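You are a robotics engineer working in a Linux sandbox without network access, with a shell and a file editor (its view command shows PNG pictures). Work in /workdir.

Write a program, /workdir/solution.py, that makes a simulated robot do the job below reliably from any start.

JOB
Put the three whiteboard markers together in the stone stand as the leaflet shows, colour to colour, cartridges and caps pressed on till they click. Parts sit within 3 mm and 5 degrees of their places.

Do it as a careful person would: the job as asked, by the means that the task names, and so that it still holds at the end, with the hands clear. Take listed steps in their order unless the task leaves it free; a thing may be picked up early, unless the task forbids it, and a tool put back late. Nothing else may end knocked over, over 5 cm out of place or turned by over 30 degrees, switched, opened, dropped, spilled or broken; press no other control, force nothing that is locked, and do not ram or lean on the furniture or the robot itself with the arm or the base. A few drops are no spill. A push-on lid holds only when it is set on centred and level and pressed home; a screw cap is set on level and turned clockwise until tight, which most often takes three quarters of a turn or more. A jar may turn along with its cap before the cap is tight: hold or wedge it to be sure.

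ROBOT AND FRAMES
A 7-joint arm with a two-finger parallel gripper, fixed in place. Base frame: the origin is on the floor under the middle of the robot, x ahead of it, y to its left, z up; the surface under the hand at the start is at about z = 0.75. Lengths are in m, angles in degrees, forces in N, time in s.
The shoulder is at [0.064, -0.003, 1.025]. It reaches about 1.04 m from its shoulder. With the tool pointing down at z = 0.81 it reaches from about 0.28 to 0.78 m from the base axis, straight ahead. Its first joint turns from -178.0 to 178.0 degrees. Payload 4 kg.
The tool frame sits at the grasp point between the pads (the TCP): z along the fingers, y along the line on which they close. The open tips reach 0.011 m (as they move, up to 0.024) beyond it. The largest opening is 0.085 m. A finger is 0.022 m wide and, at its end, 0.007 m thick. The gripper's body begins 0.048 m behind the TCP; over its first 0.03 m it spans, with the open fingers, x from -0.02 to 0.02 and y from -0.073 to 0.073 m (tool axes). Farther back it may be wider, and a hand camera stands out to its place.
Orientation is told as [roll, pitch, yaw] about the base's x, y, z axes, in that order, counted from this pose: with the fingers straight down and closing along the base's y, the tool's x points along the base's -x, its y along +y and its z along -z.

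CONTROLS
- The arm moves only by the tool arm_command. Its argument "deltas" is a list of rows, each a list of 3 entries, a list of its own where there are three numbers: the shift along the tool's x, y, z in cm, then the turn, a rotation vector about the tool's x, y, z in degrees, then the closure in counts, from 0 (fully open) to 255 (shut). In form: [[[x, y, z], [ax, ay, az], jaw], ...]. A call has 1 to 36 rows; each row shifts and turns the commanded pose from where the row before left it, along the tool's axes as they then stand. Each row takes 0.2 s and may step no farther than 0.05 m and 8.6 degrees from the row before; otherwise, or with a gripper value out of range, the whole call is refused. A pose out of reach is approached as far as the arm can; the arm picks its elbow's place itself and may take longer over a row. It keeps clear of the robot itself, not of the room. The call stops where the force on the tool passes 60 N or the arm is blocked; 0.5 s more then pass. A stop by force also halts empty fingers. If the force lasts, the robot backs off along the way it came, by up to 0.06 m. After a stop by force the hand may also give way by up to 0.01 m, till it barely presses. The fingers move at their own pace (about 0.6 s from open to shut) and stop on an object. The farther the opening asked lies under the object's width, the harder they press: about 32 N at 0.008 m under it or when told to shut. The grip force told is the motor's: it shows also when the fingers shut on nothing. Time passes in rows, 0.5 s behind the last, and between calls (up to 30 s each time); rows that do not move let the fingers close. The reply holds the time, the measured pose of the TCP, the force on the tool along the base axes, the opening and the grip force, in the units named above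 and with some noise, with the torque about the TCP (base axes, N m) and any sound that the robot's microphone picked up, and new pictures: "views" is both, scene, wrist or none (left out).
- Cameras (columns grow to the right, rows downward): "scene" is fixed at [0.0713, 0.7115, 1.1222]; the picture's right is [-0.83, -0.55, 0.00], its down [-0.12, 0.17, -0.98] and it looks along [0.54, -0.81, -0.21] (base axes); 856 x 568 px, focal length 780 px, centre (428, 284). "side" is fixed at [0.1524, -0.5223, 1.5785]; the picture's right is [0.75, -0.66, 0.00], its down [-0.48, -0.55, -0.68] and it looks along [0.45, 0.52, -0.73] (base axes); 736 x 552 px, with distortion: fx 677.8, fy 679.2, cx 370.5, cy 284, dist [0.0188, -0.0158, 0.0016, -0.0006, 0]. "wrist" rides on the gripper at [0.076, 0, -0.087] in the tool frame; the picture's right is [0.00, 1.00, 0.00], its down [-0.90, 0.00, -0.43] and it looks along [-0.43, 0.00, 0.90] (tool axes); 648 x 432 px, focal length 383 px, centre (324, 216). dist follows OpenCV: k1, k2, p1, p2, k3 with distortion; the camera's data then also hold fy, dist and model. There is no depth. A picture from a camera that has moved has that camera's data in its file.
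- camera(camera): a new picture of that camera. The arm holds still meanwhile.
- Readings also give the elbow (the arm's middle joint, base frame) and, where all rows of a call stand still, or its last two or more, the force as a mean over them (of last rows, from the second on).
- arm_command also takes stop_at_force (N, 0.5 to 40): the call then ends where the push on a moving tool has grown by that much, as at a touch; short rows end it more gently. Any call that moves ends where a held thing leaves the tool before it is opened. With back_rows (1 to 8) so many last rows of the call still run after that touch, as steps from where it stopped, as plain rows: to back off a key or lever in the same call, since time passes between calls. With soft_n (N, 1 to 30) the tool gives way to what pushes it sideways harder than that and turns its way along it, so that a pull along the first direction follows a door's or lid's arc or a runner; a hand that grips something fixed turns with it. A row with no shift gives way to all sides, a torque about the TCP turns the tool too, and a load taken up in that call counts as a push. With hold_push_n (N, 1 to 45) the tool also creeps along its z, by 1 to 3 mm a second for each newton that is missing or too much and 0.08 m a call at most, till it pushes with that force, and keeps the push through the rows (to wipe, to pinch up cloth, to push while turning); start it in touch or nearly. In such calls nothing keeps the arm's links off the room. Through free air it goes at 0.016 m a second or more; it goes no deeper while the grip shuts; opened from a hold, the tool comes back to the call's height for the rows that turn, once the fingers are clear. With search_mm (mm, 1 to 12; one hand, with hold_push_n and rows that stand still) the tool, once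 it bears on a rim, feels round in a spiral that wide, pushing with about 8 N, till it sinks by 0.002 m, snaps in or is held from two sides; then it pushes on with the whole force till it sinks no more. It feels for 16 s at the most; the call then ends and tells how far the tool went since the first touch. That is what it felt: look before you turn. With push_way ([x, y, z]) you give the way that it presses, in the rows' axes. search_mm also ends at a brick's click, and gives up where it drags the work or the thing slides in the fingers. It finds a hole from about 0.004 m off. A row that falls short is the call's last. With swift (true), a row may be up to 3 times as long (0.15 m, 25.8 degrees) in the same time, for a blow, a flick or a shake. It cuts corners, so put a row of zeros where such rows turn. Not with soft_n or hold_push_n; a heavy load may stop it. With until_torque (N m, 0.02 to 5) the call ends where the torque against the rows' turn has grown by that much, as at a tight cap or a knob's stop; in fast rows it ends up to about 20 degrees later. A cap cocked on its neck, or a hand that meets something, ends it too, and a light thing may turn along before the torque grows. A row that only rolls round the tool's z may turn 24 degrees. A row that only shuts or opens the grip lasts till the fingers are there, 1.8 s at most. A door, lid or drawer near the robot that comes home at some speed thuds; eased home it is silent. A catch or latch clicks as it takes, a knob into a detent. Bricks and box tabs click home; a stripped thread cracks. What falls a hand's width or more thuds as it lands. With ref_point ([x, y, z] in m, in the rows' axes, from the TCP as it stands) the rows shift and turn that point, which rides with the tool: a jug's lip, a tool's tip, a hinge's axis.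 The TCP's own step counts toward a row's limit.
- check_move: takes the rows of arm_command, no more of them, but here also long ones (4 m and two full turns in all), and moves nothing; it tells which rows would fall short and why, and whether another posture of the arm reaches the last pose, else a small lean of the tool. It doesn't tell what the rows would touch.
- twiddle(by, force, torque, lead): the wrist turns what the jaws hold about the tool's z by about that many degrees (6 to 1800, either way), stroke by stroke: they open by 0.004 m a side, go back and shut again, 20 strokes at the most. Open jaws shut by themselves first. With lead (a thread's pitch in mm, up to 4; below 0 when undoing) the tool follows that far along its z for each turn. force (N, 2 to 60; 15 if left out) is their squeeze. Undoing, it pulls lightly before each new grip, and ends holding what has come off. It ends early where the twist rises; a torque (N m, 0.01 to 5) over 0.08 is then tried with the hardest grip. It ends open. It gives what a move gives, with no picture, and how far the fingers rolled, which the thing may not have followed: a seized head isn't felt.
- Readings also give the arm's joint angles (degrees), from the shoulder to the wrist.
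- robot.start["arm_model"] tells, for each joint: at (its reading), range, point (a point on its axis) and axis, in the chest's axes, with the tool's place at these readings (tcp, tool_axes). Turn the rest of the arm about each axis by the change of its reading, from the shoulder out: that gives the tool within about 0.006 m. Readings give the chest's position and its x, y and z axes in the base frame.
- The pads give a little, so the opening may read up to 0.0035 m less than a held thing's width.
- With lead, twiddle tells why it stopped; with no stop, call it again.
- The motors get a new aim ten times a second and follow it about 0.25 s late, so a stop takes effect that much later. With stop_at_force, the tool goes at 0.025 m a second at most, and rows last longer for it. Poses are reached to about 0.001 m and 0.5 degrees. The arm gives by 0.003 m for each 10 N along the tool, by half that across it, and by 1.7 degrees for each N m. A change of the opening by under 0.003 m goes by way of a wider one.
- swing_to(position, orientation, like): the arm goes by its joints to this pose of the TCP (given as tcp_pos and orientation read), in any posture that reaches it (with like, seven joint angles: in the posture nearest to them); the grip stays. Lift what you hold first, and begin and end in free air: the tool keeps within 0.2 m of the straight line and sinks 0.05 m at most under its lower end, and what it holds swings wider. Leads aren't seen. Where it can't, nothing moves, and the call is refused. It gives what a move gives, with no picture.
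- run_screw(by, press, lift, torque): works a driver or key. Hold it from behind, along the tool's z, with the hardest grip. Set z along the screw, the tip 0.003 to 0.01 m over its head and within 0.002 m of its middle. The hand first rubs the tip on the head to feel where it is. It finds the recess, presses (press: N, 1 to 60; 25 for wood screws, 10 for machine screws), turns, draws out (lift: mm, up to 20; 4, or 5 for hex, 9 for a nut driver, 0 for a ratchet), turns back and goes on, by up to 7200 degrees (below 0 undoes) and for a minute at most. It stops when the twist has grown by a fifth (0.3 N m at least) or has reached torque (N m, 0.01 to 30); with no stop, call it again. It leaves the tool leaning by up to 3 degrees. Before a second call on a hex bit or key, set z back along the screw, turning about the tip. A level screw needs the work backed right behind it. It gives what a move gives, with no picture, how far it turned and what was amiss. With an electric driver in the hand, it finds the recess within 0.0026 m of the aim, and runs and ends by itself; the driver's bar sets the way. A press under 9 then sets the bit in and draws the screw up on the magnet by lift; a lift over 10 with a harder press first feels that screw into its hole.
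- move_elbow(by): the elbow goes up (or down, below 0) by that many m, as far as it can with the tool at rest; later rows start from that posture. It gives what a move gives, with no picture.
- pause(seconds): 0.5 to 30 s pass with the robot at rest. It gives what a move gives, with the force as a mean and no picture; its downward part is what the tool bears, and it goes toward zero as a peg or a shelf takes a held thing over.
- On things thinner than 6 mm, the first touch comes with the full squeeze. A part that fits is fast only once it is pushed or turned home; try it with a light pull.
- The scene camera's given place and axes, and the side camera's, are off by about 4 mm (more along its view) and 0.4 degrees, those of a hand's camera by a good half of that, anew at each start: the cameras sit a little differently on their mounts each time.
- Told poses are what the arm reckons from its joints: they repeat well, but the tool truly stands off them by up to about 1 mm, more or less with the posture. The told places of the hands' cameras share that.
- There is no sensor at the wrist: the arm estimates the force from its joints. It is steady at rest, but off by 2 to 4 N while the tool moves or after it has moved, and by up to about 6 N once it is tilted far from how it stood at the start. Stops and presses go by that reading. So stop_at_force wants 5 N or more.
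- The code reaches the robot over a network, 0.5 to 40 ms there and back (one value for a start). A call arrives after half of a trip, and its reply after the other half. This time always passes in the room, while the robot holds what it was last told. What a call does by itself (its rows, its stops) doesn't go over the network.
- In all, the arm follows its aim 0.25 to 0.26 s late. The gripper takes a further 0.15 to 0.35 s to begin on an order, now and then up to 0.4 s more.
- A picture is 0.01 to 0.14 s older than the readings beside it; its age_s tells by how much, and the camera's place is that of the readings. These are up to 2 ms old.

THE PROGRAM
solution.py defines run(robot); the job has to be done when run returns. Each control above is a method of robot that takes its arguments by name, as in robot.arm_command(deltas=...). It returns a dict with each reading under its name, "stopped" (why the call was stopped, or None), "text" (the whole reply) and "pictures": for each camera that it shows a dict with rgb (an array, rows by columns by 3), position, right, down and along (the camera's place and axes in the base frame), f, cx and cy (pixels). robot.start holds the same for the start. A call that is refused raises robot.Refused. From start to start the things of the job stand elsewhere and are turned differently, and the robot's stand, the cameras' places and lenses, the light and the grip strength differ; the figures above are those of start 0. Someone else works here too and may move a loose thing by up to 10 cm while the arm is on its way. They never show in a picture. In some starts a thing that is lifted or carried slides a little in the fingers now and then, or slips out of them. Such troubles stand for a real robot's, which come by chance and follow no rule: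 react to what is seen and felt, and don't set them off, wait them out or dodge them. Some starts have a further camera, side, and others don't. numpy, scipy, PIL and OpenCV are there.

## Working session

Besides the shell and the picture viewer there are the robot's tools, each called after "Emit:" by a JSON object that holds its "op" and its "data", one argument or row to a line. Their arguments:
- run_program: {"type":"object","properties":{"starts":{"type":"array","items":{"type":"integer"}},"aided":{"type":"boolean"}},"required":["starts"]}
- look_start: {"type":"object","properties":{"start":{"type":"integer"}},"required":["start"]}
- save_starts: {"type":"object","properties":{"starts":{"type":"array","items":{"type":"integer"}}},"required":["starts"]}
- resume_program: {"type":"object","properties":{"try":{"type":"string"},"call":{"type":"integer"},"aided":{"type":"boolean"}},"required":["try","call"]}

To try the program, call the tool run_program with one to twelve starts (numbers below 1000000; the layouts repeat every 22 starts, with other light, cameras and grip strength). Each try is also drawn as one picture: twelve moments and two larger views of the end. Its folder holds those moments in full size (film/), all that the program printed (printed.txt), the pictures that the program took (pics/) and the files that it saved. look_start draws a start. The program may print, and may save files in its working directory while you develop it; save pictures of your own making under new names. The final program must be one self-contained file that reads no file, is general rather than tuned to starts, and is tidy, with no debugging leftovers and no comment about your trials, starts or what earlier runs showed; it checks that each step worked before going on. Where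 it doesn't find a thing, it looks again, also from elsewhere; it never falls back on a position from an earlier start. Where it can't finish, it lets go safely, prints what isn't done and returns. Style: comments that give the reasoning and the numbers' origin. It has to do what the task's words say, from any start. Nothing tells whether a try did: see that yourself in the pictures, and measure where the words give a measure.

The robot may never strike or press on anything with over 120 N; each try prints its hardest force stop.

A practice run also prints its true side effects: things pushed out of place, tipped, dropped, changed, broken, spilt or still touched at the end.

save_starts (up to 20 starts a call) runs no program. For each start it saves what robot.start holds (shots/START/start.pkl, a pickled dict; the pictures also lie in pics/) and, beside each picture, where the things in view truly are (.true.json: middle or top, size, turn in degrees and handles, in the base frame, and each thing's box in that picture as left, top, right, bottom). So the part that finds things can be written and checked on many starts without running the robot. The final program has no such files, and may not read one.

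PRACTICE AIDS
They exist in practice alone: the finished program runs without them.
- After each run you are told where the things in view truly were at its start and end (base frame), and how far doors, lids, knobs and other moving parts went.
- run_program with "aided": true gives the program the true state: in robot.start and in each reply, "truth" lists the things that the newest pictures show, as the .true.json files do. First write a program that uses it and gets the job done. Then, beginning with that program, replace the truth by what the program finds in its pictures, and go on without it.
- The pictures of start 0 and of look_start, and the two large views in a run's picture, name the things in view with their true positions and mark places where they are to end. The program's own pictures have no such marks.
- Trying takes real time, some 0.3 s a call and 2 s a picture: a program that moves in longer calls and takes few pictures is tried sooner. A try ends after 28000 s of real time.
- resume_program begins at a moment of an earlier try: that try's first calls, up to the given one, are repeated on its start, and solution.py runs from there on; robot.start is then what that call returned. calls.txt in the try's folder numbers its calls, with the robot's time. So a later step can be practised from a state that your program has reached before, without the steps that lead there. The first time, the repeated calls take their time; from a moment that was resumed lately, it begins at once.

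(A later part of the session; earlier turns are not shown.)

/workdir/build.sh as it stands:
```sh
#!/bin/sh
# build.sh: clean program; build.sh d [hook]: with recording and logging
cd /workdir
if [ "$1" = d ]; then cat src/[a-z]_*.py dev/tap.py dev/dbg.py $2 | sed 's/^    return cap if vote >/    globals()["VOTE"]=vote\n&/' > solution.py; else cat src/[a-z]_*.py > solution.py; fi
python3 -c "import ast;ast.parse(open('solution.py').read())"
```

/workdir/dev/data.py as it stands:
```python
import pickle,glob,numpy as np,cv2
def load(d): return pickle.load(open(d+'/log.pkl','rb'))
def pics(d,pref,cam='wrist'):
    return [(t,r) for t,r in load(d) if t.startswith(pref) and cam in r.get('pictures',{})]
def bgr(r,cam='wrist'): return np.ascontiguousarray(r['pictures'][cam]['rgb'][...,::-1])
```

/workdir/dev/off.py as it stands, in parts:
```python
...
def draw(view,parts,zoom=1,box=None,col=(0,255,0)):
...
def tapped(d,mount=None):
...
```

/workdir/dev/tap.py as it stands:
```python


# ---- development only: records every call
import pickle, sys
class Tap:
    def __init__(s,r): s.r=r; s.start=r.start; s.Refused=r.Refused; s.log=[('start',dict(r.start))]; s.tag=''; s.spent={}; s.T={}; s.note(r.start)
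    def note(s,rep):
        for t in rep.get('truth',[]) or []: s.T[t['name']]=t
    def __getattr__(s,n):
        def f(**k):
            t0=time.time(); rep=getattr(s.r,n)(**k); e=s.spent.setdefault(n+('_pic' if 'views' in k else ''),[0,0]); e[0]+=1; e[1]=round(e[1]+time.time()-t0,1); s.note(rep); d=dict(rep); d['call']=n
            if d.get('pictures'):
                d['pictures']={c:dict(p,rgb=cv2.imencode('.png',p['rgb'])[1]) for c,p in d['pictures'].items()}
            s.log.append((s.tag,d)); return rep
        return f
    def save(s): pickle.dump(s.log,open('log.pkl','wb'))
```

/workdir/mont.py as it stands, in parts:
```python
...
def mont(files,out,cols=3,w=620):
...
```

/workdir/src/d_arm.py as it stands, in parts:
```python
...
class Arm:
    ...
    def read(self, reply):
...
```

```bash
cd /workdir && cat dev/off.py dev/ed.py; nproc; free -g; ls runs | tail -20; for s in 67 70 71 75 78 80 83 85; do echo "== $s"; grep -E "DROP|LANDED|LOST|NOGRASP|Trouble|Not in|All three|real" runs/016_start$s/out.txt | cut -c1-150 | uniq -c | head -40; done
```

```text
# offline helpers
import sys; sys.path[:0]=['/workdir','/workdir/dev']
import glob,pickle,time
from data import *; from mont import mont
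exec(''.join(open(f).read() for f in sorted(glob.glob('/workdir/src/[a-z]_*.py'))))
np.set_printoptions(precision=2,suppress=True,linewidth=170)
DS=sorted(glob.glob('runs/008_start*')+glob.glob('runs/009_start*'))
def nominal():
    al=np.array([-0.430,0,0.9028]); r=Y
    return np.array([0.0757,0,-0.087]),np.stack([r,np.cross(al,r),al],1)
def views_of(d,pref=''):
    out=[];gap=0.085
    for t,r in load(d):
        gap=r.get('finger_gap',gap)
        if t.startswith(pref) and 'wrist' in r.get('pictures',{}) and 'pose' in r:
            v=View(r['pictures']['wrist'],r['pose'][0],r['pose'][1],gap,nominal()); v.tag=t; v.truth={x['name']:x for x in r.get('truth',[])}; out.append(v)
    return out
NAME={'barrel':'marker barrel','cartridge':'ink cartridge','cap':'ribbed cap'}
def draw(view,parts,zoom=1,box=None,col=(0,255,0)):
    im=np.uint8(view.rgb[...,::-1]).copy()
    im=np.uint8(255*(im/255.)**0.7)
    u0=v0=0
    if box is not None:
        c,w,h=box; u0=int(np.clip(c[0]-w/2,0,648-w)); v0=int(np.clip(c[1]-h/2,0,432-h)); im=im[v0:v0+h,u0:u0+w]
    im=cv2.resize(im,None,fx=zoom,fy=zoom,interpolation=cv2.INTER_CUBIC)
    for p in parts:
        P=edge_points(p,view.eye)[0]; px,seen=view.shows(P)
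        for (u,v),s in zip(px,seen):
            if abs(u)<2000 and abs(v)<2000: cv2.circle(im,(int((u-u0+0.5)*zoom),int((v-v0+0.5)*zoom)),1 if zoom>2 else 0,col if s else (255,0,255),-1)
    return im
D2=sorted(glob.glob('runs/011_start*'))
def tapped(d,mount=None):
    L=pickle.load(open(d+'/log.pkl','rb')); out=[]; T={}
    for i,(t,r) in enumerate(L):
        for x in r.get('truth',[]) or []: T[x['name']]=x
        if 'wrist' in (r.get('pictures') or {}) and 'tcp_pos' in r:
            p=dict(r['pictures']['wrist']); 
            if p['rgb'].ndim<3: p['rgb']=cv2.imdecode(p['rgb'],1)
            R=Rotation.from_euler('xyz',r['orientation'],degrees=True).as_matrix()@np.diag([-1.,1,-1]); P=np.array(r['tcp_pos'])
            if mount is None: mount=(R.T@(p['position']-P),Rotation.from_matrix(R.T@np.stack([p[k] for k in('right','down','along')],1)).as_matrix())
            v=View(p,P,R,r['finger_gap'],mount); v.tag=t; v.truth=dict(T); v.mount=mount; v.i=i; v.rep=r; out.append(v)
    return out,T
def tagged(vs,t): return [v for v in vs if v.tag.startswith(t)]
def prep(d):
    vs,T=tapped(d); rings=find_rings(tagged(vs,'find')[0],0.801); cal=tagged(vs,'find')+tagged(vs,'cal')
    m,rings=calibrate(cal,rings,vs[0].mount); S=rings[1]
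    for v in vs: v.set_mount(m)
    P=np.array([[S[0]+dx,S[1]+dy,.801] for dx in(-.028,.028) for dy in np.arange(-.09,.09,.02)])
    grey=np.median(np.log(vs[0].sample(vs[0].rgb,vs[0].project(P)[0])+8),0)
    o=S-0.051*Z
    B=[Box.spanning(*s).placed(o,np.eye(3)) for s in [((-37,37),(-100,100),(0,51)),((-45,5),(132,298),(0,37)),((17,63),(-295,-135),(0,37))]]
    for v in vs: v.grey=grey; v.hide_behind(B)
    G=grid(o+[-0.06,-0.05,0],(0.22,0.44),0.004); G[...,2]+=0.009*((abs(G[...,0]-S[0])<.145)&(abs(G[...,1]-S[1])<.32))
    return vs,T,S,B,G
class Replay:
    class Refused(Exception): pass
    def __init__(s,d):
        s.L=pickle.load(open(d+'/log.pkl','rb')); s.i=0; s.start=s.dec(s.L[0][1]); s.T={}
    def dec(s,r):
        r=dict(r)
        if r.get('pictures'): r['pictures']={c:dict(p,rgb=cv2.imdecode(p['rgb'],1) if p['rgb'].ndim<3 else p['rgb']) for c,p in r['pictures'].items()}
        return r
    def __getattr__(s,n):
        def f(**k):
            s.i+=1
            while s.L[s.i][1]['call']!=n: s.i+=1
            r=s.dec(s.L[s.i][1])
            for t in r.get('truth',[]) or []: s.T[t['name']]=t
            return r
        return f
def bench_of(d):
    """a calibrated bench and all views of a recorded run"""
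    vs,T=tapped(d); rp=Replay(d); b=Bench(Arm(rp)); q=[v for v in vs if v.tag in('measure_stand','find','cal')]
    it=iter(q[:9] if q[0].tag=='measure_stand' else q[:1]+q[1:3]+q[3:4]+q[5:]); b.look=lambda:next(it); b.travel=lambda *a:None; b.arm.is_wound_up=lambda:False
    b.measure_stand()
    for v in vs: v.set_mount(b.arm.mount); v.grey=b.grey; v.maps={}
    return b,vs,T
def true_part(T,kind,col):
    t=T[col+' '+NAME[kind.name]]; return Part(kind,col,np.array(t['centre'])-kind.length/2*Z,np.eye(3))
def sub(p,old,new):
    s=open(p).read(); assert old in s,(p,old); open(p,'w').write(s.replace(old,new))
def between(p,a,b,new):
    s=open(p).read(); i=s.index(a); j=s.index(b,i) if b else len(s); open(p,'w').write(s[:i]+new+s[j:])
A,B,C,D,E,F=['src/'+n+'.py' for n in 'a_geo b_vis c_find d_arm e_job f_job'.split()]; G='dev/dbg.py'
2
               total        used        free      shared  buff/cache   available
Mem:               3           0           3           0           0           3
Swap:              0           0           0
011_start34
011_start38
011_start7
011_start8
012_start0
013_start0
014_start0
014_start2
015_start47
015_start51
015_start52
015_start57
016_start67
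016_start70
016_start71
016_start75
016_start78
016_start80
016_start83
016_start85
== 67
      1 [66] DROP black barrel at [-96.7  76.9 139.7]
      1 Trouble: the black barrel slipped out of the fingers.
      1   LANDED black barrel [-85.4  93.   55. ] tilt 0 yaw -135.0
      1 [131] DROP red barrel at [-104.9    0.4  141.4]
      1 Trouble: the red barrel slipped out of the fingers.
      1   LANDED red barrel [-134.4  -48.    17. ] tilt 90 yaw -12.0
      1 [202] DROP blue barrel at [-48.3 159.6 141.3]
      1 Trouble: the blue barrel slipped out of the fingers.
      1   LANDED blue barrel [-38.4 198.   83. ] tilt 0 yaw -97.0
      1 Trouble: the blue barrel slipped out of the fingers.
      1   LANDED blue barrel [-66.4  94.   55. ] tilt 0 yaw -94.0
      1 [309] DROP black cartridge at [-82.    4.5 141.1]
      1 Trouble: the black cartridge slipped out of the fingers.
      1   LANDED black cartridge [-115.4   -0.    16. ] tilt 88 yaw -122.0
      7 Trouble: the arm fell short of a pose.
      1 [370] DROP red cartridge at [-15.4 -98.9 140.7]
      1 Trouble: the red cartridge slipped out of the fingers.
      1   LANDED red cartridge [ -51.4 -145.    16. ] tilt 88 yaw -122.0
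      1 Trouble: the red cartridge slipped out of the fingers.
      1   LANDED red cartridge [ -52.4 -144.    16. ] tilt 88 yaw -122.0
      1 [509] DROP red cap at [ -2.3 -52.3 165.3]
      1 Trouble: the red cap slipped out of the fingers.
      1   LANDED red cap [ 67.6 -72.   17. ] tilt 91 yaw 89.0
      1 [585] DROP blue cap at [-106.3  -61.4  176. ]
      1 Trouble: the blue cap slipped out of the fingers.
      1   LANDED blue cap [-104.4  -63.    30. ] tilt 0 yaw -179.0
      1 Not in place: black cartridge, black cap
      1 real 1286.3333628177643 cpu 70.03108155 calls {'arm_command': [433, 831.4], 'arm_command_pic': [169, 270.7], 'check_move': [31, 15.8], 'swing_to': [10
== 70
      1 [94] DROP red barrel at [-90.7  22.5 141.3]
      1 Trouble: the red barrel slipped out of the fingers.
      1   LANDED red barrel [-77.8  53.6  55.1] tilt 0 yaw -87.0
      1 [158] DROP blue barrel at [-88.   -4.7 142.3]
      1 Trouble: the blue barrel slipped out of the fingers.
      1   LANDED blue barrel [-87.8  -2.4  55.1] tilt 0 yaw -102.0
      1 [396] DROP blue cap at [-102.9  -60.7  175.9]
      1 Trouble: the blue cap slipped out of the fingers.
      1   LANDED blue cap [-108.8  -83.4   17.1] tilt 91 yaw 63.0
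      1 Trouble: the blue cap does not go in.
      1 Trouble: the blue cap slipped out of the fingers.
      1   LANDED blue cap [-171.8   46.6    8.1] tilt 91 yaw -89.0
      5 Trouble: the blue cap does not go in.
      1 Not in place: blue cap
      1 real 2529.6112337112427 cpu 89.034158264 calls {'arm_command': [769, 1958.8], 'arm_command_pic': [220, 397.5], 'check_move': [67, 26.6], 'swing_to': [
== 71
      1 [122] DROP blue barrel at [-62.5 104.3 141.1]
      1 Trouble: the blue barrel slipped out of the fingers.
      1   LANDED blue barrel [-112.   115.1   18.3] tilt 90 yaw -55.0
      1 [193] DROP black cartridge at [-104.4   59.4  139.6]
      1 Trouble: the black cartridge slipped out of the fingers.
      1   LANDED black cartridge [-108.    66.1   67.3] tilt 0 yaw -42.0
      1 [297] DROP blue cartridge at [-66.8 -98.8 165.9]
      1 Trouble: the blue cartridge slipped out of the fingers.
      1   LANDED blue cartridge [-79.  -54.9  17.3] tilt 88 yaw -138.0
      1 [370] DROP black cap at [-105.5   58.4  165.4]
      1 Trouble: the black cap slipped out of the fingers.
      1   LANDED black cap [-90.    3.1  18.3] tilt 91 yaw -17.0
      1 Trouble: the red cap slipped out of the fingers.
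      1   LANDED red cap [ -77.  -184.9   18.3] tilt 91 yaw -135.0
      1   NOGRASP red cap [ -77.  -184.8   18.5] [-0.7  0.7 -0. ]
      1 Trouble: the hand cannot get at the red cap.
      2 Trouble: the red cap is nowhere to be seen.
      1   LANDED blue cap [-339.  -101.9 -740.7] tilt 91 yaw 114.0
      8 Trouble: the blue cap is not where it was a moment ago.
      1 Not in place: red cap, blue cap
      1 real 1566.3745844364166 cpu 81.884856883 calls {'arm_command': [424, 971.3], 'arm_command_pic': [204, 339.0], 'check_move': [32, 21.0], 'swing_to': [1
== 75
      1 [56] DROP black barrel at [-106.1   60.7  140.5]
      1 Trouble: the black barrel slipped out of the fingers.
      1   LANDED black barrel [-107.1   60.3   55.9] tilt 0 yaw -150.0
      1 [124] DROP red barrel at [-44.2 114.5 140.9]
      1 Trouble: the red barrel slipped out of the fingers.
      1   LANDED red barrel [-21.1 158.3  55.9] tilt 0 yaw -90.0
      1 [190] DROP blue barrel at [-105.1  -59.5  140.3]
      1 Trouble: the blue barrel slipped out of the fingers.
      1   LANDED blue barrel [-106.1  -62.7   55.9] tilt 0 yaw -99.0
      1 [285] DROP red cartridge at [-88.1 -21.1 164.1]
      1 Trouble: the red cartridge slipped out of the fingers.
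      1   LANDED red cartridge [-77.1 -38.7  66.9] tilt 0 yaw -58.0
      1 [352] DROP blue cartridge at [-104.7  -60.5  165. ]
      1 Trouble: the blue cartridge slipped out of the fingers.
      1   LANDED blue cartridge [-99.1 -65.7  66.9] tilt 0 yaw -76.0
      1 [418] DROP black cap at [ -66.9 -108.6  164.4]
      1 Trouble: the black cap slipped out of the fingers.
      1   LANDED black cap [ -56.1 -142.7   30.9] tilt 0 yaw 49.0
      1 [491] DROP red cap at [-128.4  -83.8  174. ]
      1 Trouble: the red cap slipped out of the fingers.
      1   LANDED red cap [-201.1  -90.7    8.9] tilt 91 yaw 163.0
      1 [565] DROP blue cap at [ -64.  -137.9  175.4]
      1 Trouble: the blue cap slipped out of the fingers.
      1   LANDED blue cap [ -44.1 -181.7   30.9] tilt 0 yaw -91.0
      1 All three markers are together.
      1 real 1179.4119975566864 cpu 60.844386502 calls {'arm_command': [427, 790.7], 'arm_command_pic': [159, 255.6], 'check_move': [34, 16.1], 'swing_to': [2
== 78
      1 [235] DROP blue cartridge at [ -67.3 -101.6  164.7]
      1 Trouble: the blue cartridge slipped out of the fingers.
      1   LANDED blue cartridge [-55.4 -69.1  15.9] tilt 88 yaw -158.0
      1 [311] DROP black cap at [-72.9 -78.8 165.4]
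      1 Trouble: the black cap slipped out of the fingers.
      1   LANDED black cap [   9.6 -127.1   16.9] tilt 91 yaw 180.0
      1   NOGRASP black cap [   9.7 -126.5   17. ] [ 0. -1. -0.]
      1 Trouble: the hand cannot get at the black cap.
      2 Trouble: the black cap is nowhere to be seen.
      1 [357] DROP red cap at [-104.     2.2  165.3]
      1 Trouble: the red cap slipped out of the fingers.
      1   LANDED red cap [-105.4  -25.1   16.9] tilt 91 yaw 1.0
      7 Trouble: the red cap does not go in.
      1 Not in place: black cap, red cap
      1 real 2463.8330357074738 cpu 112.29325117600001 calls {'arm_command': [819, 1841.1], 'arm_command_pic': [223, 395.2], 'check_move': [69, 25.9], 'swing_
== 80
      1 [186] DROP black cartridge at [   3.5 -186.9  141.3]
      1 Trouble: the black cartridge slipped out of the fingers.
      1   LANDED black cartridge [ -16.4 -156.4   16.7] tilt 88 yaw -147.0
      1   NOGRASP black cartridge [ -16.9 -155.    18.1] [-0.5  0.9  0. ]
      1 Trouble: the hand cannot get at the black cartridge.
      2 Trouble: the black cartridge is nowhere to be seen.
      1 [230] DROP red cartridge at [-32.2 -80.  141.7]
      1 Trouble: the red cartridge slipped out of the fingers.
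      1   LANDED red cartridge [ -50.4 -104.4   16.7] tilt 88 yaw 50.0
      1 [380] DROP blue cap at [ -77.  -221.8  176.9]
      1 Trouble: the blue cap slipped out of the fingers.
      1   LANDED blue cap [ -94.4 -274.4   17.7] tilt 91 yaw -53.0
      1 Not in place: black cartridge, black cap
      1 real 925.4910547733307 cpu 51.531701483 calls {'arm_command': [310, 617.6], 'swing_to': [4, 13.1], 'arm_command_pic': [108, 182.9], 'check_move': [21,
== 83
      1 [58] DROP black barrel at [-43.3 178.1 141. ]
      1 Trouble: the black barrel slipped out of the fingers.
      1   LANDED black barrel [-29.7 195.8  83.7] tilt 0 yaw -100.0
      1 [128] DROP red barrel at [-56.8  91.4 140.7]
      1 Trouble: the red barrel slipped out of the fingers.
      1   LANDED red barrel [-38.7 106.8  55.7] tilt 17 yaw -90.0
      1 [234] DROP black cartridge at [-78.8  55.  140.8]
      1 Trouble: the black cartridge slipped out of the fingers.
      1   LANDED black cartridge [-92.7  62.8  16.7] tilt 88 yaw -131.0
      1 [299] DROP red cartridge at [-104.4   -1.2  164.7]
      1 Trouble: the red cartridge slipped out of the fingers.
      1   LANDED red cartridge [-108.7    6.8   66.7] tilt 0 yaw -43.0
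      1 [369] DROP blue cartridge at [-103.5  -60.2  164.8]
      1 Trouble: the blue cartridge slipped out of the fingers.
      1   LANDED blue cartridge [-166.7  -54.2   11.7] tilt 98 yaw 116.0
      1 Trouble: the blue cartridge does not go in.
      1   LANDED black cap [-108.7  -12.2   17.7] tilt 91 yaw -68.0
      1 [561] DROP black cap at [-90.8  72.9 171.9]
      1 Trouble: the black cap slipped out of the fingers.
      1   LANDED black cap [-64.7  71.8  17.7] tilt 91 yaw -121.0
      1   NOGRASP black cap [-65.6  71.6  17.2] [ 0.9 -0.5 -0. ]
      1 Trouble: the hand cannot get at the black cap.
      2 Trouble: the black cap is nowhere to be seen.
      1 [608] DROP red cap at [-84.4 -28.4 164.4]
      1 Trouble: the red cap slipped out of the fingers.
      1   LANDED red cap [-73.7 -61.2  30.7] tilt 0 yaw 140.0
      1 [672] DROP blue cap at [-74.3  14.  175.8]
      1 Trouble: the blue cap slipped out of the fingers.
      1   LANDED blue cap [-67.7 -28.2  30.7] tilt 0 yaw 22.0
      1 Not in place: black cap
      1 real 1481.090057849884 cpu 76.826503394 calls {'arm_command': [498, 1019.5], 'arm_command_pic': [185, 301.0], 'check_move': [39, 17.6], 'swing_to': [7
== 85
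      1 [56] DROP black barrel at [-67.8 129.2 141.7]
      1 Trouble: the black barrel slipped out of the fingers.
      1   LANDED black barrel [-114.9  154.7   17.9] tilt 90 yaw -85.0
      1 Trouble: the red barrel slipped out of the fingers.
      1   LANDED red barrel [-99.9   0.7  17.9] tilt 90 yaw -91.0
      1 Trouble: the red barrel does not go in.
      1 [337] DROP blue barrel at [-101.2  -59.7  141. ]
      1 Trouble: the blue barrel slipped out of the fingers.
      1   LANDED blue barrel [ -92.9 -110.3   17.9] tilt 90 yaw -173.0
      1 [410] DROP black cartridge at [-67.4 -21.3 141.7]
      1 Trouble: the black cartridge slipped out of the fingers.
      1   LANDED black cartridge [-86.9  22.7  16.9] tilt 88 yaw 11.0
      1 [480] DROP red cartridge at [-32.9 -79.1 166.5]
      1 Trouble: the red cartridge slipped out of the fingers.
      1   LANDED red cartridge [-280.9  164.7    7.9] tilt 88 yaw 76.0
      5 Trouble: the red barrel is no longer in its place.
      1 [756] DROP black cap at [-82.3   7.6 165.4]
      1 Trouble: the black cap slipped out of the fingers.
      1   LANDED black cap [ -22.9 -133.3   30.9] tilt 0 yaw -129.0
      5 Trouble: the black cartridge is no longer in its place.
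      1   LANDED black cap [-81.9  10.7  30.9] tilt 0 yaw -55.0
      1 Not in place: red barrel, red cartridge, red cap
      1 real 2446.469314813614 cpu 96.627116575 calls {'arm_command': [686, 1704.1], 'arm_command_pic': [274, 460.4], 'check_move': [61, 43.5], 'swing_to': [1
```

```bash
cd /workdir && ./build.sh && cp -r src dev/src_016 && wc -l solution.py
```

```text
1473 solution.py
```

Emit:
{"op": "run_program", "data": {
  "starts": [98,104,106,113]
}}

```text
start 98: the program ran to its end; ended at 612 s after 407 calls; force stops 0; side effects: none; picture: runs/017_start98/film.png
truly, at the start (base frame, m): black marker barrel middle [0.63, 0.195, 0.806], turned -90.0 degrees; red marker barrel middle [0.63, 0.14, 0.806], turned -90.0 degrees; blue marker barrel middle [0.63, 0.25, 0.806], turned -90.0 degrees; black ink cartridge middle [0.69, -0.29, 0.817], turned -90.0 degrees; black ribbed cap middle [0.63, -0.247, 0.781], turned 171.0 degrees; red ink cartridge middle [0.69, -0.18, 0.817], turned -90.0 degrees; red ribbed cap middle [0.737, -0.362, 0.759], turned -2.0 degrees; blue ink cartridge middle [0.69, -0.235, 0.817], turned -90.0 degrees; blue ribbed cap middle [0.746, 0.087, 0.781], turned 41.0 degrees; scribble pad middle [0.595, -0.45, 0.754], turned -98.0 degrees; paper drawer middle [0.439, -0.198, 0.649], slid to 0.0 (shut 0.0, open 0.3)
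truly, at the end (base frame, m): black marker barrel middle [0.65, 0.04, 0.816], turned -149.0 degrees; red marker barrel middle [0.65, -0.02, 0.816], turned -105.0 degrees; blue marker barrel middle [0.65, -0.08, 0.816], turned -88.0 degrees; black ink cartridge middle [0.65, 0.04, 0.842], turned -45.0 degrees; black ribbed cap middle [0.65, 0.04, 0.889], turned -165.0 degrees; red ink cartridge middle [0.65, -0.021, 0.842], turned -45.0 degrees; red ribbed cap middle [0.65, -0.021, 0.889], turned 137.0 degrees; blue ink cartridge middle [0.65, -0.08, 0.842], turned -75.0 degrees; blue ribbed cap middle [0.65, -0.08, 0.889], turned 42.0 degrees; stone marker stand middle [0.65, -0.02, 0.78], turned -90.0 degrees; marker work board middle [0.65, -0.02, 0.768], turned -90.0 degrees; marker leaflet middle [0.902, -0.01, 0.883], turned -90.0 degrees
truly, parts that move: paper drawer slides from 0 (shut) to 300 (open) mm: 0 at the start, 0 to 0 on the way, 0 at the end; case lid turns from 0 (shut) to 170 (open) degrees: -0 at the start, -0 to -0 on the way, -0 at the end; binder clip lever turns from 0 (shut) to 38 (open) degrees: -0 at the start, -0 to -0 on the way, -0 at the end
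Trouble: the blue barrel slipped out of the fingers.
All three markers are together.

start 104: the program ran to its end; ended at 529 s after 361 calls; force stops 0; side effects: none; picture: runs/017_start104/film.png
truly, at the start (base frame, m): black marker barrel middle [0.58, 0.445, 0.806], turned -90.0 degrees; red marker barrel middle [0.58, 0.39, 0.806], turned -90.0 degrees; blue marker barrel middle [0.58, 0.5, 0.806], turned -90.0 degrees; black ink cartridge middle [0.64, -0.04, 0.817], turned -90.0 degrees; black ribbed cap middle [0.714, -0.001, 0.781], turned 140.0 degrees; red ink cartridge middle [0.64, 0.07, 0.817], turned -90.0 degrees; red ribbed cap middle [0.458, -0.114, 0.759], turned -18.0 degrees; blue ink cartridge middle [0.64, 0.015, 0.817], turned -90.0 degrees; blue ribbed cap middle [0.489, 0.066, 0.781], turned 28.0 degrees; stone marker stand middle [0.6, 0.23, 0.78], turned -90.0 degrees
truly, at the end (base frame, m): black marker barrel middle [0.6, 0.29, 0.816], turned -118.0 degrees; red marker barrel middle [0.601, 0.229, 0.816], turned -90.0 degrees; blue marker barrel middle [0.6, 0.17, 0.816], turned -120.0 degrees; black ink cartridge middle [0.6, 0.29, 0.842], turned -15.0 degrees; black ribbed cap middle [0.6, 0.29, 0.889], turned 170.0 degrees; red ink cartridge middle [0.601, 0.229, 0.842], turned -105.0 degrees; red ribbed cap middle [0.601, 0.229, 0.889], turned 104.0 degrees; blue ink cartridge middle [0.6, 0.17, 0.842], turned -75.0 degrees; blue ribbed cap middle [0.6, 0.17, 0.889], turned 28.0 degrees; stone marker stand middle [0.6, 0.23, 0.78], turned -90.0 degrees; scribble pad middle [0.545, -0.2, 0.754], turned -98.0 degrees; marker work board middle [0.6, 0.23, 0.768], turned -90.0 degrees
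truly, parts that move: paper drawer slides from 0 (shut) to 300 (open) mm: 0 at the start, 0 to 0 on the way, 0 at the end; binder clip lever turns from 0 (shut) to 38 (open) degrees: -0 at the start, -0 to -0 on the way, -0 at the end; case lid turns from 0 (shut) to 170 (open) degrees: -0 at the start, -0 to -0 on the way, -0 at the end
All three markers are together.

start 106: the program ran to its end; ended at 513 s after 369 calls; force stops 0; side effects: none; picture: runs/017_start106/film.png
truly, at the start (base frame, m): black marker barrel middle [0.73, 0.145, 0.806], turned -90.0 degrees; red marker barrel middle [0.73, 0.09, 0.806], turned -90.0 degrees; blue marker barrel middle [0.73, 0.2, 0.806], turned -90.0 degrees; black ink cartridge middle [0.79, -0.34, 0.817], turned -90.0 degrees; black ribbed cap middle [0.576, -0.039, 0.772], turned -159.0 degrees; red ink cartridge middle [0.79, -0.23, 0.817], turned -90.0 degrees; red ribbed cap middle [0.618, -0.073, 0.781], turned -19.0 degrees; blue ink cartridge middle [0.79, -0.285, 0.817], turned -90.0 degrees; blue ribbed cap middle [0.652, -0.068, 0.781], turned -177.0 degrees; stone marker stand middle [0.75, -0.07, 0.78], turned -90.0 degrees; marker work board middle [0.75, -0.07, 0.768], turned -90.0 degrees; wooden bead middle [0.636, 0.308, 0.771], turned -90.0 degrees; wooden bead middle [0.65, 0.301, 0.771], turned -65.0 degrees; wooden bead middle [0.665, 0.294, 0.771], turned -40.0 degrees; wooden bead middle [0.679, 0.287, 0.771], turned -14.0 degrees; wooden bead middle [0.693, 0.28, 0.771], turned 10.0 degrees
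truly, at the end (base frame, m): black marker barrel middle [0.75, -0.01, 0.816], turned -151.0 degrees; red marker barrel middle [0.749, -0.07, 0.816], turned -89.0 degrees; blue marker barrel middle [0.749, -0.13, 0.816], turned -105.0 degrees; black ink cartridge middle [0.75, -0.01, 0.842], turned -46.0 degrees; black ribbed cap middle [0.75, -0.01, 0.889], turned -161.0 degrees; red ink cartridge middle [0.75, -0.07, 0.842], turned -45.0 degrees; red ribbed cap middle [0.75, -0.07, 0.889], turned -16.0 degrees; blue ink cartridge middle [0.749, -0.13, 0.842], turned -75.0 degrees; blue ribbed cap middle [0.749, -0.13, 0.889], turned -177.0 degrees; stone marker stand middle [0.75, -0.07, 0.78], turned -90.0 degrees; marker work board middle [0.75, -0.07, 0.768], turned -90.0 degrees
truly, parts that move: paper drawer slides from 0 (shut) to 300 (open) mm: 0 at the start, 0 to 0 on the way, 0 at the end; case lid turns from 0 (shut) to 170 (open) degrees: -0 at the start, -0 to -0 on the way, -0 at the end
All three markers are together.

start 113: the program ran to its end; ended at 959 s after 641 calls; force stops 0; side effects: none; picture: runs/017_start113/film.png
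truly, at the start (base frame, m): black marker barrel middle [0.63, 0.195, 0.806], turned -90.0 degrees; red marker barrel middle [0.63, 0.14, 0.806], turned -90.0 degrees; blue marker barrel middle [0.63, 0.25, 0.806], turned -90.0 degrees; black ink cartridge middle [0.69, -0.29, 0.817], turned -90.0 degrees; black ribbed cap middle [0.514, -0.363, 0.759], turned 168.0 degrees; red ink cartridge middle [0.69, -0.18, 0.817], turned -90.0 degrees; red ribbed cap middle [0.737, -0.019, 0.781], turned 64.0 degrees; blue ink cartridge middle [0.69, -0.235, 0.817], turned -90.0 degrees; blue ribbed cap middle [0.649, -0.24, 0.781], turned 31.0 degrees; stone marker stand middle [0.65, -0.02, 0.78], turned -90.0 degrees; marker work board middle [0.65, -0.02, 0.768], turned -90.0 degrees; paper drawer middle [0.439, -0.198, 0.649], slid to 0.0 (shut 0.0, open 0.3)
truly, at the end (base frame, m): black marker barrel middle [0.651, 0.04, 0.816], turned -150.0 degrees; red marker barrel middle [0.65, -0.02, 0.816], turned -105.0 degrees; blue marker barrel middle [0.651, -0.08, 0.816], turned -105.0 degrees; black ink cartridge middle [0.651, 0.04, 0.842], turned -45.0 degrees; black ribbed cap middle [0.651, 0.04, 0.889], turned -104.0 degrees; red ink cartridge middle [0.65, -0.02, 0.842], turned -45.0 degrees; red ribbed cap middle [0.65, -0.02, 0.889], turned 65.0 degrees; blue ink cartridge middle [0.651, -0.08, 0.842], turned -75.0 degrees; blue ribbed cap middle [0.653, -0.243, 0.781], turned 32.0 degrees; stone marker stand middle [0.65, -0.02, 0.78], turned -90.0 degrees; marker work board middle [0.65, -0.02, 0.768], turned -90.0 degrees; marker leaflet middle [0.902, -0.01, 0.883], turned -90.0 degrees
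truly, parts that move: paper drawer slides from 0 (shut) to 300 (open) mm: 0 at the start, 0 to 0 on the way, 0 at the end; binder clip lever turns from 0 (shut) to 38 (open) degrees: -0 at the start, -0 to -0 on the way, -0 at the end; case lid turns from 0 (shut) to 170 (open) degrees: -0 at the start, -0 to -0 on the way, -0 at the end
Trouble: the red cartridge is no longer in its place.
Trouble: the red cartridge is no longer in its place.
Trouble: the red cartridge is no longer in its place.
Trouble: the red cartridge is no longer in its place.
Trouble: the blue cartridge is no longer in its place.
Trouble: the blue cartridge is no longer in its place.
Trouble: the blue cartridge is no longer in its place.
Trouble: the blue cartridge is no longer in its place.
Trouble: the blue cartridge is no longer in its place.
Trouble: the blue cartridge is no longer in its place.
Trouble: the blue cartridge is no longer in its place.
Not in place: blue cartridge, blue cap
```

```bash
cd /workdir && cat dev/t4.py; cat dev/mont.py 2>/dev/null || cat mont.py; ls runs/017_start113 runs/017_start113/pics | head -20; grep -n -B12 -A3 "no longer" runs/016_start85/out.txt | head -120 | cut -c1-170
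```

```text
exec(open('dev/off.py').read())
d=sys.argv[1]; ids=[int(a) for a in sys.argv[2:]]
vs,T=tapped(d); K={k.name:k for k in KINDS}
ims=[]
for v in vs:
    if v.i in ids:
        v.set_mount(v.rep['mount']); n,c,f0,a0,f1,a1=v.rep['held']
        p0,p1=Part(K[n],c,f0,a0),Part(K[n],c,f1,a1)
        cen=v.project(p0.at(p0.kind.length*0.55))[0]
        ims+= [draw(v,[],4,(cen,100,150)),draw(v,[p0],4,(cen,100,150)),draw(v,[p1],4,(cen,100,150))]
mont(ims,'pics/t.png',6,300)
import sys,cv2,numpy as np
def mont(files,out,cols=3,w=620):
    ims=[]
    for f in files:
        im=cv2.imread(f) if isinstance(f,str) else f
        if im is None: im=np.zeros((400,600,3),np.uint8)
        im=cv2.resize(im,(w,int(im.shape[0]*w/im.shape[1])),interpolation=cv2.INTER_AREA if im.shape[1]>w else cv2.INTER_CUBIC)
        if isinstance(f,str): cv2.putText(im,f[-34:],(4,14),0,0.45,(0,255,255),1)
        ims.append(im)
    h=max(i.shape[0] for i in ims)
    ims=[np.pad(i,((0,h-i.shape[0]),(0,0),(0,0))) for i in ims]
    while len(ims)%cols: ims.append(np.zeros_like(ims[0]))
    cv2.imwrite(out,np.vstack([np.hstack(ims[i:i+cols]) for i in range(0,len(ims),cols)]))
if __name__=='__main__':
    mont(sys.argv[4:],sys.argv[1],int(sys.argv[2]),int(sys.argv[3]))
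runs/017_start113:
calls.txt
film
film.png
pics
printed.txt
solution.py

runs/017_start113/pics:
000_scene.json
000_scene.png
000_side.json
000_side.png
000_wrist.json
000_wrist.png
004_wrist.json
004_wrist.png
006_wrist.json
006_wrist.png
009_wrist.json
139-  LANDED red cartridge [-280.9  164.7    7.9] tilt 88 yaw 76.0
140-  joints [63.2, 19.3, 85.9, 95.7, -31.0, 61.2, 28.7]
141-[525] unwind -> [-2.1, 7.4, -1.9, 93.6, -0.3, 54.5, 0.5]
142-[527] t1233 confirm red cartridge share 0.76 like 0.87 err[-0.5  0.3  0.5] tilt88.1/88 False
143-[529]  plan slant 2 roll -33 lean -90 open 30 room 169.6
144-[540]  gripped share 0.86 gap 12.7
145-  joints [-124.8, -19.9, -101.3, 92.6, -31.0, 61.4, 28.7]
146-[543] unwind -> [-124.8, -19.9, -101.3, 92.6, -31.0, 61.4, 28.7]
147-  joints [-125.3, -19.6, -101.8, 92.8, -31.0, 60.9, 29.0]
148-[546] unwind -> [-125.3, -19.6, -101.8, 92.8, -31.0, 60.9, 29.0]
149-[548]  held share 0.74 dfoot [ 0.8 -0.1 -0.5] dtilt [0.1 0.6] err[0.6 0.5 0.1] tilt114.3/115
150-[548]  held share 0.74 dfoot [ 0.7 -0.1 -0.5] dtilt [0.1 0.5] 
151:Trouble: the red barrel is no longer in its place.
152-  joints [-126.4, -19.5, -102.9, 92.6, -30.7, 61.2, 28.6]
153-[553] unwind -> [-7.9, 7.7, -8.9, 93.8, 1.8, 54.1, -1.7]
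154-[557] t1299 confirm red barrel share 0.78 like 0.91 err[-0.1  0.3  0.1] tilt0.1/0 [-0.1 -0.1 -0.2]
155-  joints [63.2, 19.1, 85.5, 95.6, -30.6, 61.0, 27.9]
156-[565] unwind -> [-2.4, 7.3, -2.6, 94.0, 0.5, 53.9, -0.4]
157-[567] t1327 confirm red cartridge share 0.76 like 0.87 err[0.2 0.3 0. ] tilt87.9/88 False
158-[569]  plan slant 2 roll -33 lean -90 open 30 room 167.8
159-[575]  gripped share 0.84 gap 13.3
160-  joints [-124.5, -23.1, -96.8, 92.3, -36.1, 63.9, 32.9]
161-[578] unwind -> [-124.5, -23.1, -96.8, 92.3, -36.1, 63.9, 32.9]
162-  joints [-123.3, -23.0, -95.7, 92.8, -36.1, 63.6, 32.4]
163-[581] unwind -> [-123.3, -23.0, -95.7, 92.8, -36.1, 63.6, 32.4]
164-[583]  held share 0.74 dfoot [ 0.1  0.2 -0.3] dtilt [-0. -0.] err[0.1 0.7 0.4] tilt114.6/115
165-[583]  held share 0.74 dfoot [ 0.1  0.2 -0.4] dtilt [-0.  0.] 
166:Trouble: the red barrel is no longer in its place.
167-  joints [-123.9, -21.6, -97.8, 93.0, -34.2, 62.4, 31.5]
168-[588] unwind -> [-5.4, 7.1, -6.1, 94.3, 1.3, 53.5, -1.1]
169-[592] t1387 confirm red barrel share 0.78 like 0.91 err[ 0.2  0.4 -0. ] tilt0.2/0 [ 0.3 -0.  -0.3]
170-  joints [64.2, 19.6, 87.1, 96.0, -31.4, 61.0, 28.7]
171-[600] unwind -> [0.8, 7.1, 1.0, 94.1, -0.2, 54.1, 0.2]
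172-[602] t1411 confirm red cartridge share 0.77 like 0.87 err[ 0.2 -0.4  0. ] tilt88.0/88 False
173-[604]  plan slant 2 roll -34 lean -90 open 30 room 167.7
174-[613]  gripped share 0.83 gap 13.3
175-  joints [-124.2, -23.0, -95.9, 92.8, -36.8, 63.9, 33.5]
176-[616] unwind -> [-124.2, -23.0, -95.9, 92.8, -36.8, 63.9, 33.5]
177-  joints [-123.9, -23.2, -95.6, 92.9, -36.7, 63.8, 33.4]
178-[619] unwind -> [-123.9, -23.2, -95.6, 92.9, -36.7, 63.8, 33.4]
179-[621]  held share 0.74 dfoot [ 1.9 -0.2 -4.6] dtilt [0.3 2.8] err[-0.3  0.6 -0.2] tilt111.6/112
180-[621]  held share 0.74 dfoot [-0.3 -0.2  0.7] dtilt [ 0.  -0.5] 
181:Trouble: the red barrel is no longer in its place.
182-  joints [-125.6, -22.7, -98.6, 91.9, -35.1, 63.8, 32.0]
183-[626] unwind -> [-7.3, 8.1, -8.2, 93.2, 1.4, 54.4, -0.9]
184-[630] t1486 confirm red barrel share 0.79 like 0.90 err[0.  0.3 0.2] tilt0.2/0 [ 0.1 -0.2 -0.1]
185-  joints [64.0, 19.4, 86.9, 96.1, -31.5, 61.0, 28.9]
186-[638] unwind -> [-1.6, 6.9, -1.6, 94.5, 0.1, 53.5, 0.1]
187-[640] t1527 confirm red cartridge share 0.74 like 0.87 err[-0.4 -0.2  0.2] tilt87.9/88 False
188-[642]  plan slant 2 roll -34 lean -90 open 30 room 167.3
189-[649]  gripped share 0.84 gap 13.3
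190-  joints [-124.8, -22.7, -97.3, 92.5, -35.6, 63.5, 32.6]
191-[652] unwind -> [-124.8, -22.7, -97.3, 92.5, -35.6, 63.5, 32.6]
192-  joints [-123.9, -22.3, -96.7, 93.0, -35.5, 63.1, 32.8]
193-[655] unwind -> [-123.9, -22.3, -96.7, 93.0, -35.5, 63.1, 32.8]
194-[657]  held share 0.73 dfoot [ 1.6 -0.5 -2.5] dtilt [0.3 1.7] err[-0.1  0.8  0.8] tilt113.0/113
195-[657]  held share 0.74 dfoot [ 1.5 -0.6 -2.6] dtilt [0.3 1.7] 
196:Trouble: the red barrel is no longer in its place.
197-  joints [-124.8, -21.5, -98.9, 92.7, -34.1, 62.6, 31.1]
198-[662] unwind -> [-4.0, 7.3, -4.3, 94.0, 0.4, 53.7, -0.3]
199-[666] t1610 confirm red barrel share 0.74 like 0.90 err[-0.   0.4  0.3] tilt0.1/0 [-0.  0. -0.]
200-  joints [63.3, 18.1, 84.7, 96.0, -29.5, 60.2, 27.2]
201-[674] unwind -> [-1.2, 7.0, -0.5, 94.1, -0.9, 54.1, 1.1]
202-[676] t1650 confirm red cartridge share 0.75 like 0.88 err[-0.  -0.3  0.3] tilt88.0/88 False
203-[678]  plan slant 2 roll -35 lean -90 open 30 room 166.0
204-[687]  gripped share 0.85 gap 13.3
205-  joints [-125.1, -22.8, -97.7, 92.5, -35.9, 63.4, 32.8]
206-[690] unwind -> [-125.1, -22.8, -97.7, 92.5, -35.9, 63.4, 32.8]
207-  joints [-123.4, -22.9, -96.2, 92.8, -35.6, 63.4, 32.3]
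208-[693] unwind -> [-123.4, -22.9, -96.2, 92.8, -35.6, 63.4, 32.3]
209-[695]  held share 0.73 dfoot [-0.4  1.2  1.2] dtilt [-0.4 -0.8] err[0.5 0.9 0.7] tilt115.2/116
210-[695]  held share 0.73 dfoot [-0.4  1.3  0.8] dtilt [-0.4 -0.6] 
211:Trouble: the red barrel is no longer in its place.
212-  joints [-124.7, -21.4, -98.9, 92.8, -33.9, 62.4, 31.2]
213-[700] unwind -> [-6.3, 7.4, -6.8, 94.0, 1.1, 53.9, -0.6]
214-[704] t1739 confirm blue cartridge share 0.83 like 0.76 err[0.1 0.3 0.1] tilt0.2/0 False
--
234-[779] t1918 confirm black cap share 0.36 like 0.36 None None
235-  joints [-52.5, 16.5, -67.4, 93.1, 23.5, 56.7, -19.4]
236-[781] unwind -> [-3.9, 6.8, -3.8, 94.6, -0.1, 53.4, 0.7]
237-[789] t1945 confirm black cap share 0.24 like 0.00 None None
238-[817] search black cap (0.25, 0.5) ['err[-0.5  0.6 -0.5] tilt0.3/0', 'err[52.1 41.3 -0.2] tilt0.7/0', 'err[  1.3 410.6  23.5] tilt0.4/0']
239-  joints [45.2, 8.5, 53.2, 95.6, -11.3, 54.6, 10.6]
240-[821] unwind -> [-0.7, 7.0, -0.5, 94.2, 0.2, 53.8, -0.1]
241-[823] t2025 confirm black cap share 0.75 like 0.62 err[-0.2  0.6 -0.4] tilt0.2/0 False
242-[824]  plan slant 0 roll -56 lean -0 open 30 room 8.2
243-[830]  gripped share 0.85 gap 18.3
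244-[836]  held share 0.89 dfoot [-0.7 -0.2 -0.4] dtilt [-0.5  0.3] err[-0.5 -0.   0. ] tilt0.8/1
245-[836]  held share 0.90 dfoot [-0.7 -0.2 -0.5] dtilt [-0.6  0.3] 
246:Trouble: the black cartridge is no longer in its place.
247-[843] t2079 confirm black cartridge share 0.76 like 0.52 err[-0.1  0.6 -0.6] tilt0.5/0 [ 0.1  0.7 -0.3]
248-[847] t2087 confirm black cap share 0.75 like 0.62 err[0.3 0.8 0.1] tilt0.1/0 False
249-[848]  plan slant 0 roll -56 lean 0 open 30 room 8.0
250-[857]  gripped share 0.82 gap 18.3
251-[863]  held share 0.87 dfoot [-0.5  0.1 -0.4] dtilt [0.2 0.5] err[-0.4 -0.1 -0.3] tilt0.4/0
252-[863]  held share 0.89 dfoot [-0.5  0.1 -0.4] dtilt [0.2 0.4] 
253:Trouble: the black cartridge is no longer in its place.
254-[870] t2140 confirm black cartridge share 0.78 like 0.48 err[-0.2  0.6 -0.5] tilt0.4/0 [ 0.   0.6 -0.2]
255-[874] t2147 confirm black cap share 0.76 like 0.63 err[ 0.3  1.  -0. ] tilt0.3/0 False
256-[875]  plan slant 0 roll -56 lean -0 open 30 room 7.9
257-[886]  gripped share 0.84 gap 18.3
258-[892]  held share 0.88 dfoot [-0.6 -0.1 -0.6] dtilt [-0.3  0.4] err[ 0.1 -0.3 -0.3] tilt0.5/0
259-[892]  held share 0.88 dfoot [-0.7 -0.1 -0.6] dtilt [-0.4  0.4] 
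260:Trouble: the black cartridge is no longer in its place.
261-[899] t2204 confirm black cartridge share 0.82 like 0.49 err[-0.3  0.5 -0.6] tilt0.1/0 [-0.2  0.3 -0.3]
262-[903] t2212 confirm black cap share 0.74 like 0.58 err[-0.3  1.  -0.1] tilt0.2/0 False
263-[904]  plan slant 0 roll -56 lean 0 open 30 room 7.8
264-[916]  gripped share 0.82 gap 18.3
265-[922]  held share 0.90 dfoot [-0.5 -0.  -0.3] dtilt [0.  0.7] err[0.5 0.1 0.2] tilt0.8/0
266-[922]  held share 0.89 dfoot [-0.5 -0.  -0.3] dtilt [0.  0.7] 
267:Trouble: the black cartridge is no longer in its place.
268-[929] t2270 confirm black cartridge share 0.75 like 0.49 err[-0.3  0.6 -0.5] tilt0.3/0 [-0.   0.5 -0.2]
269-[933] t2278 confirm black cap share 0.79 like 0.60 err[-0.4  0.9 -0.3] tilt0.3/0 False
270-[934]  plan slant 0 roll -56 lean -0 open 30 room 8.0
271-[943]  gripped share 0.84 gap 18.3
272-[949]  held share 0.89 dfoot [-0.4 -0.1 -0.1] dtilt [-0.1  0.2] err[ 0.  -0.1  0.1] tilt0.2/0
273-[949]  held share 0.88 dfoot [-0.4 -0.  -0.1] dtilt [0.  0.2] 
274:Trouble: the black cartridge is no longer in its place.
275-[950]    move False short [-26.6  65.3 116.3] F [-1.2 -1.8 -0.6]  stopped in row 8: the held thing left the tool; th
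276-While setting a part down, the black cap slipped out of the fingers.
```

```bash
cd /workdir && cat > dev/t13.py <<'E'
exec(open('dev/off.py').read())
d=sys.argv[1]; ids=[int(a) for a in sys.argv[2:]]
vs,T=tapped(d)
ims=[]
for v in vs:
    if v.i in ids:
        im=draw(v,[]); cv2.putText(im,str(v.i),(4,14),0,0.5,(0,255,255),1); ims.append(im)
print([v.i for v in vs if min(ids)-6<v.i<max(ids)+3 and v.tag=='take_aim'])
mont(ims,'pics/t.png',3,600)
E
python3 dev/t13.py runs/016_start85 545 548 834 836 861 863; grep -n "no longer\|swing" runs/017_start113/calls.txt | head; sed -n 1,5p runs/017_start113/calls.txt | cut -c1-200; cat runs/017_start113/printed.txt | head -3
```

```text
[545, 548, 580, 583, 618, 621, 654, 657, 692, 695, 722, 724, 834, 836, 861, 863]
409:409 612.8 s swing_to
1 5.8 s arm_command
2 6.5 s arm_command
3 7.3 s arm_command
4 8.6 s arm_command
5 9.4 s arm_command
Trouble: the red cartridge is no longer in its place.
Trouble: the red cartridge is no longer in its place.
Trouble: the red cartridge is no longer in its place.
```

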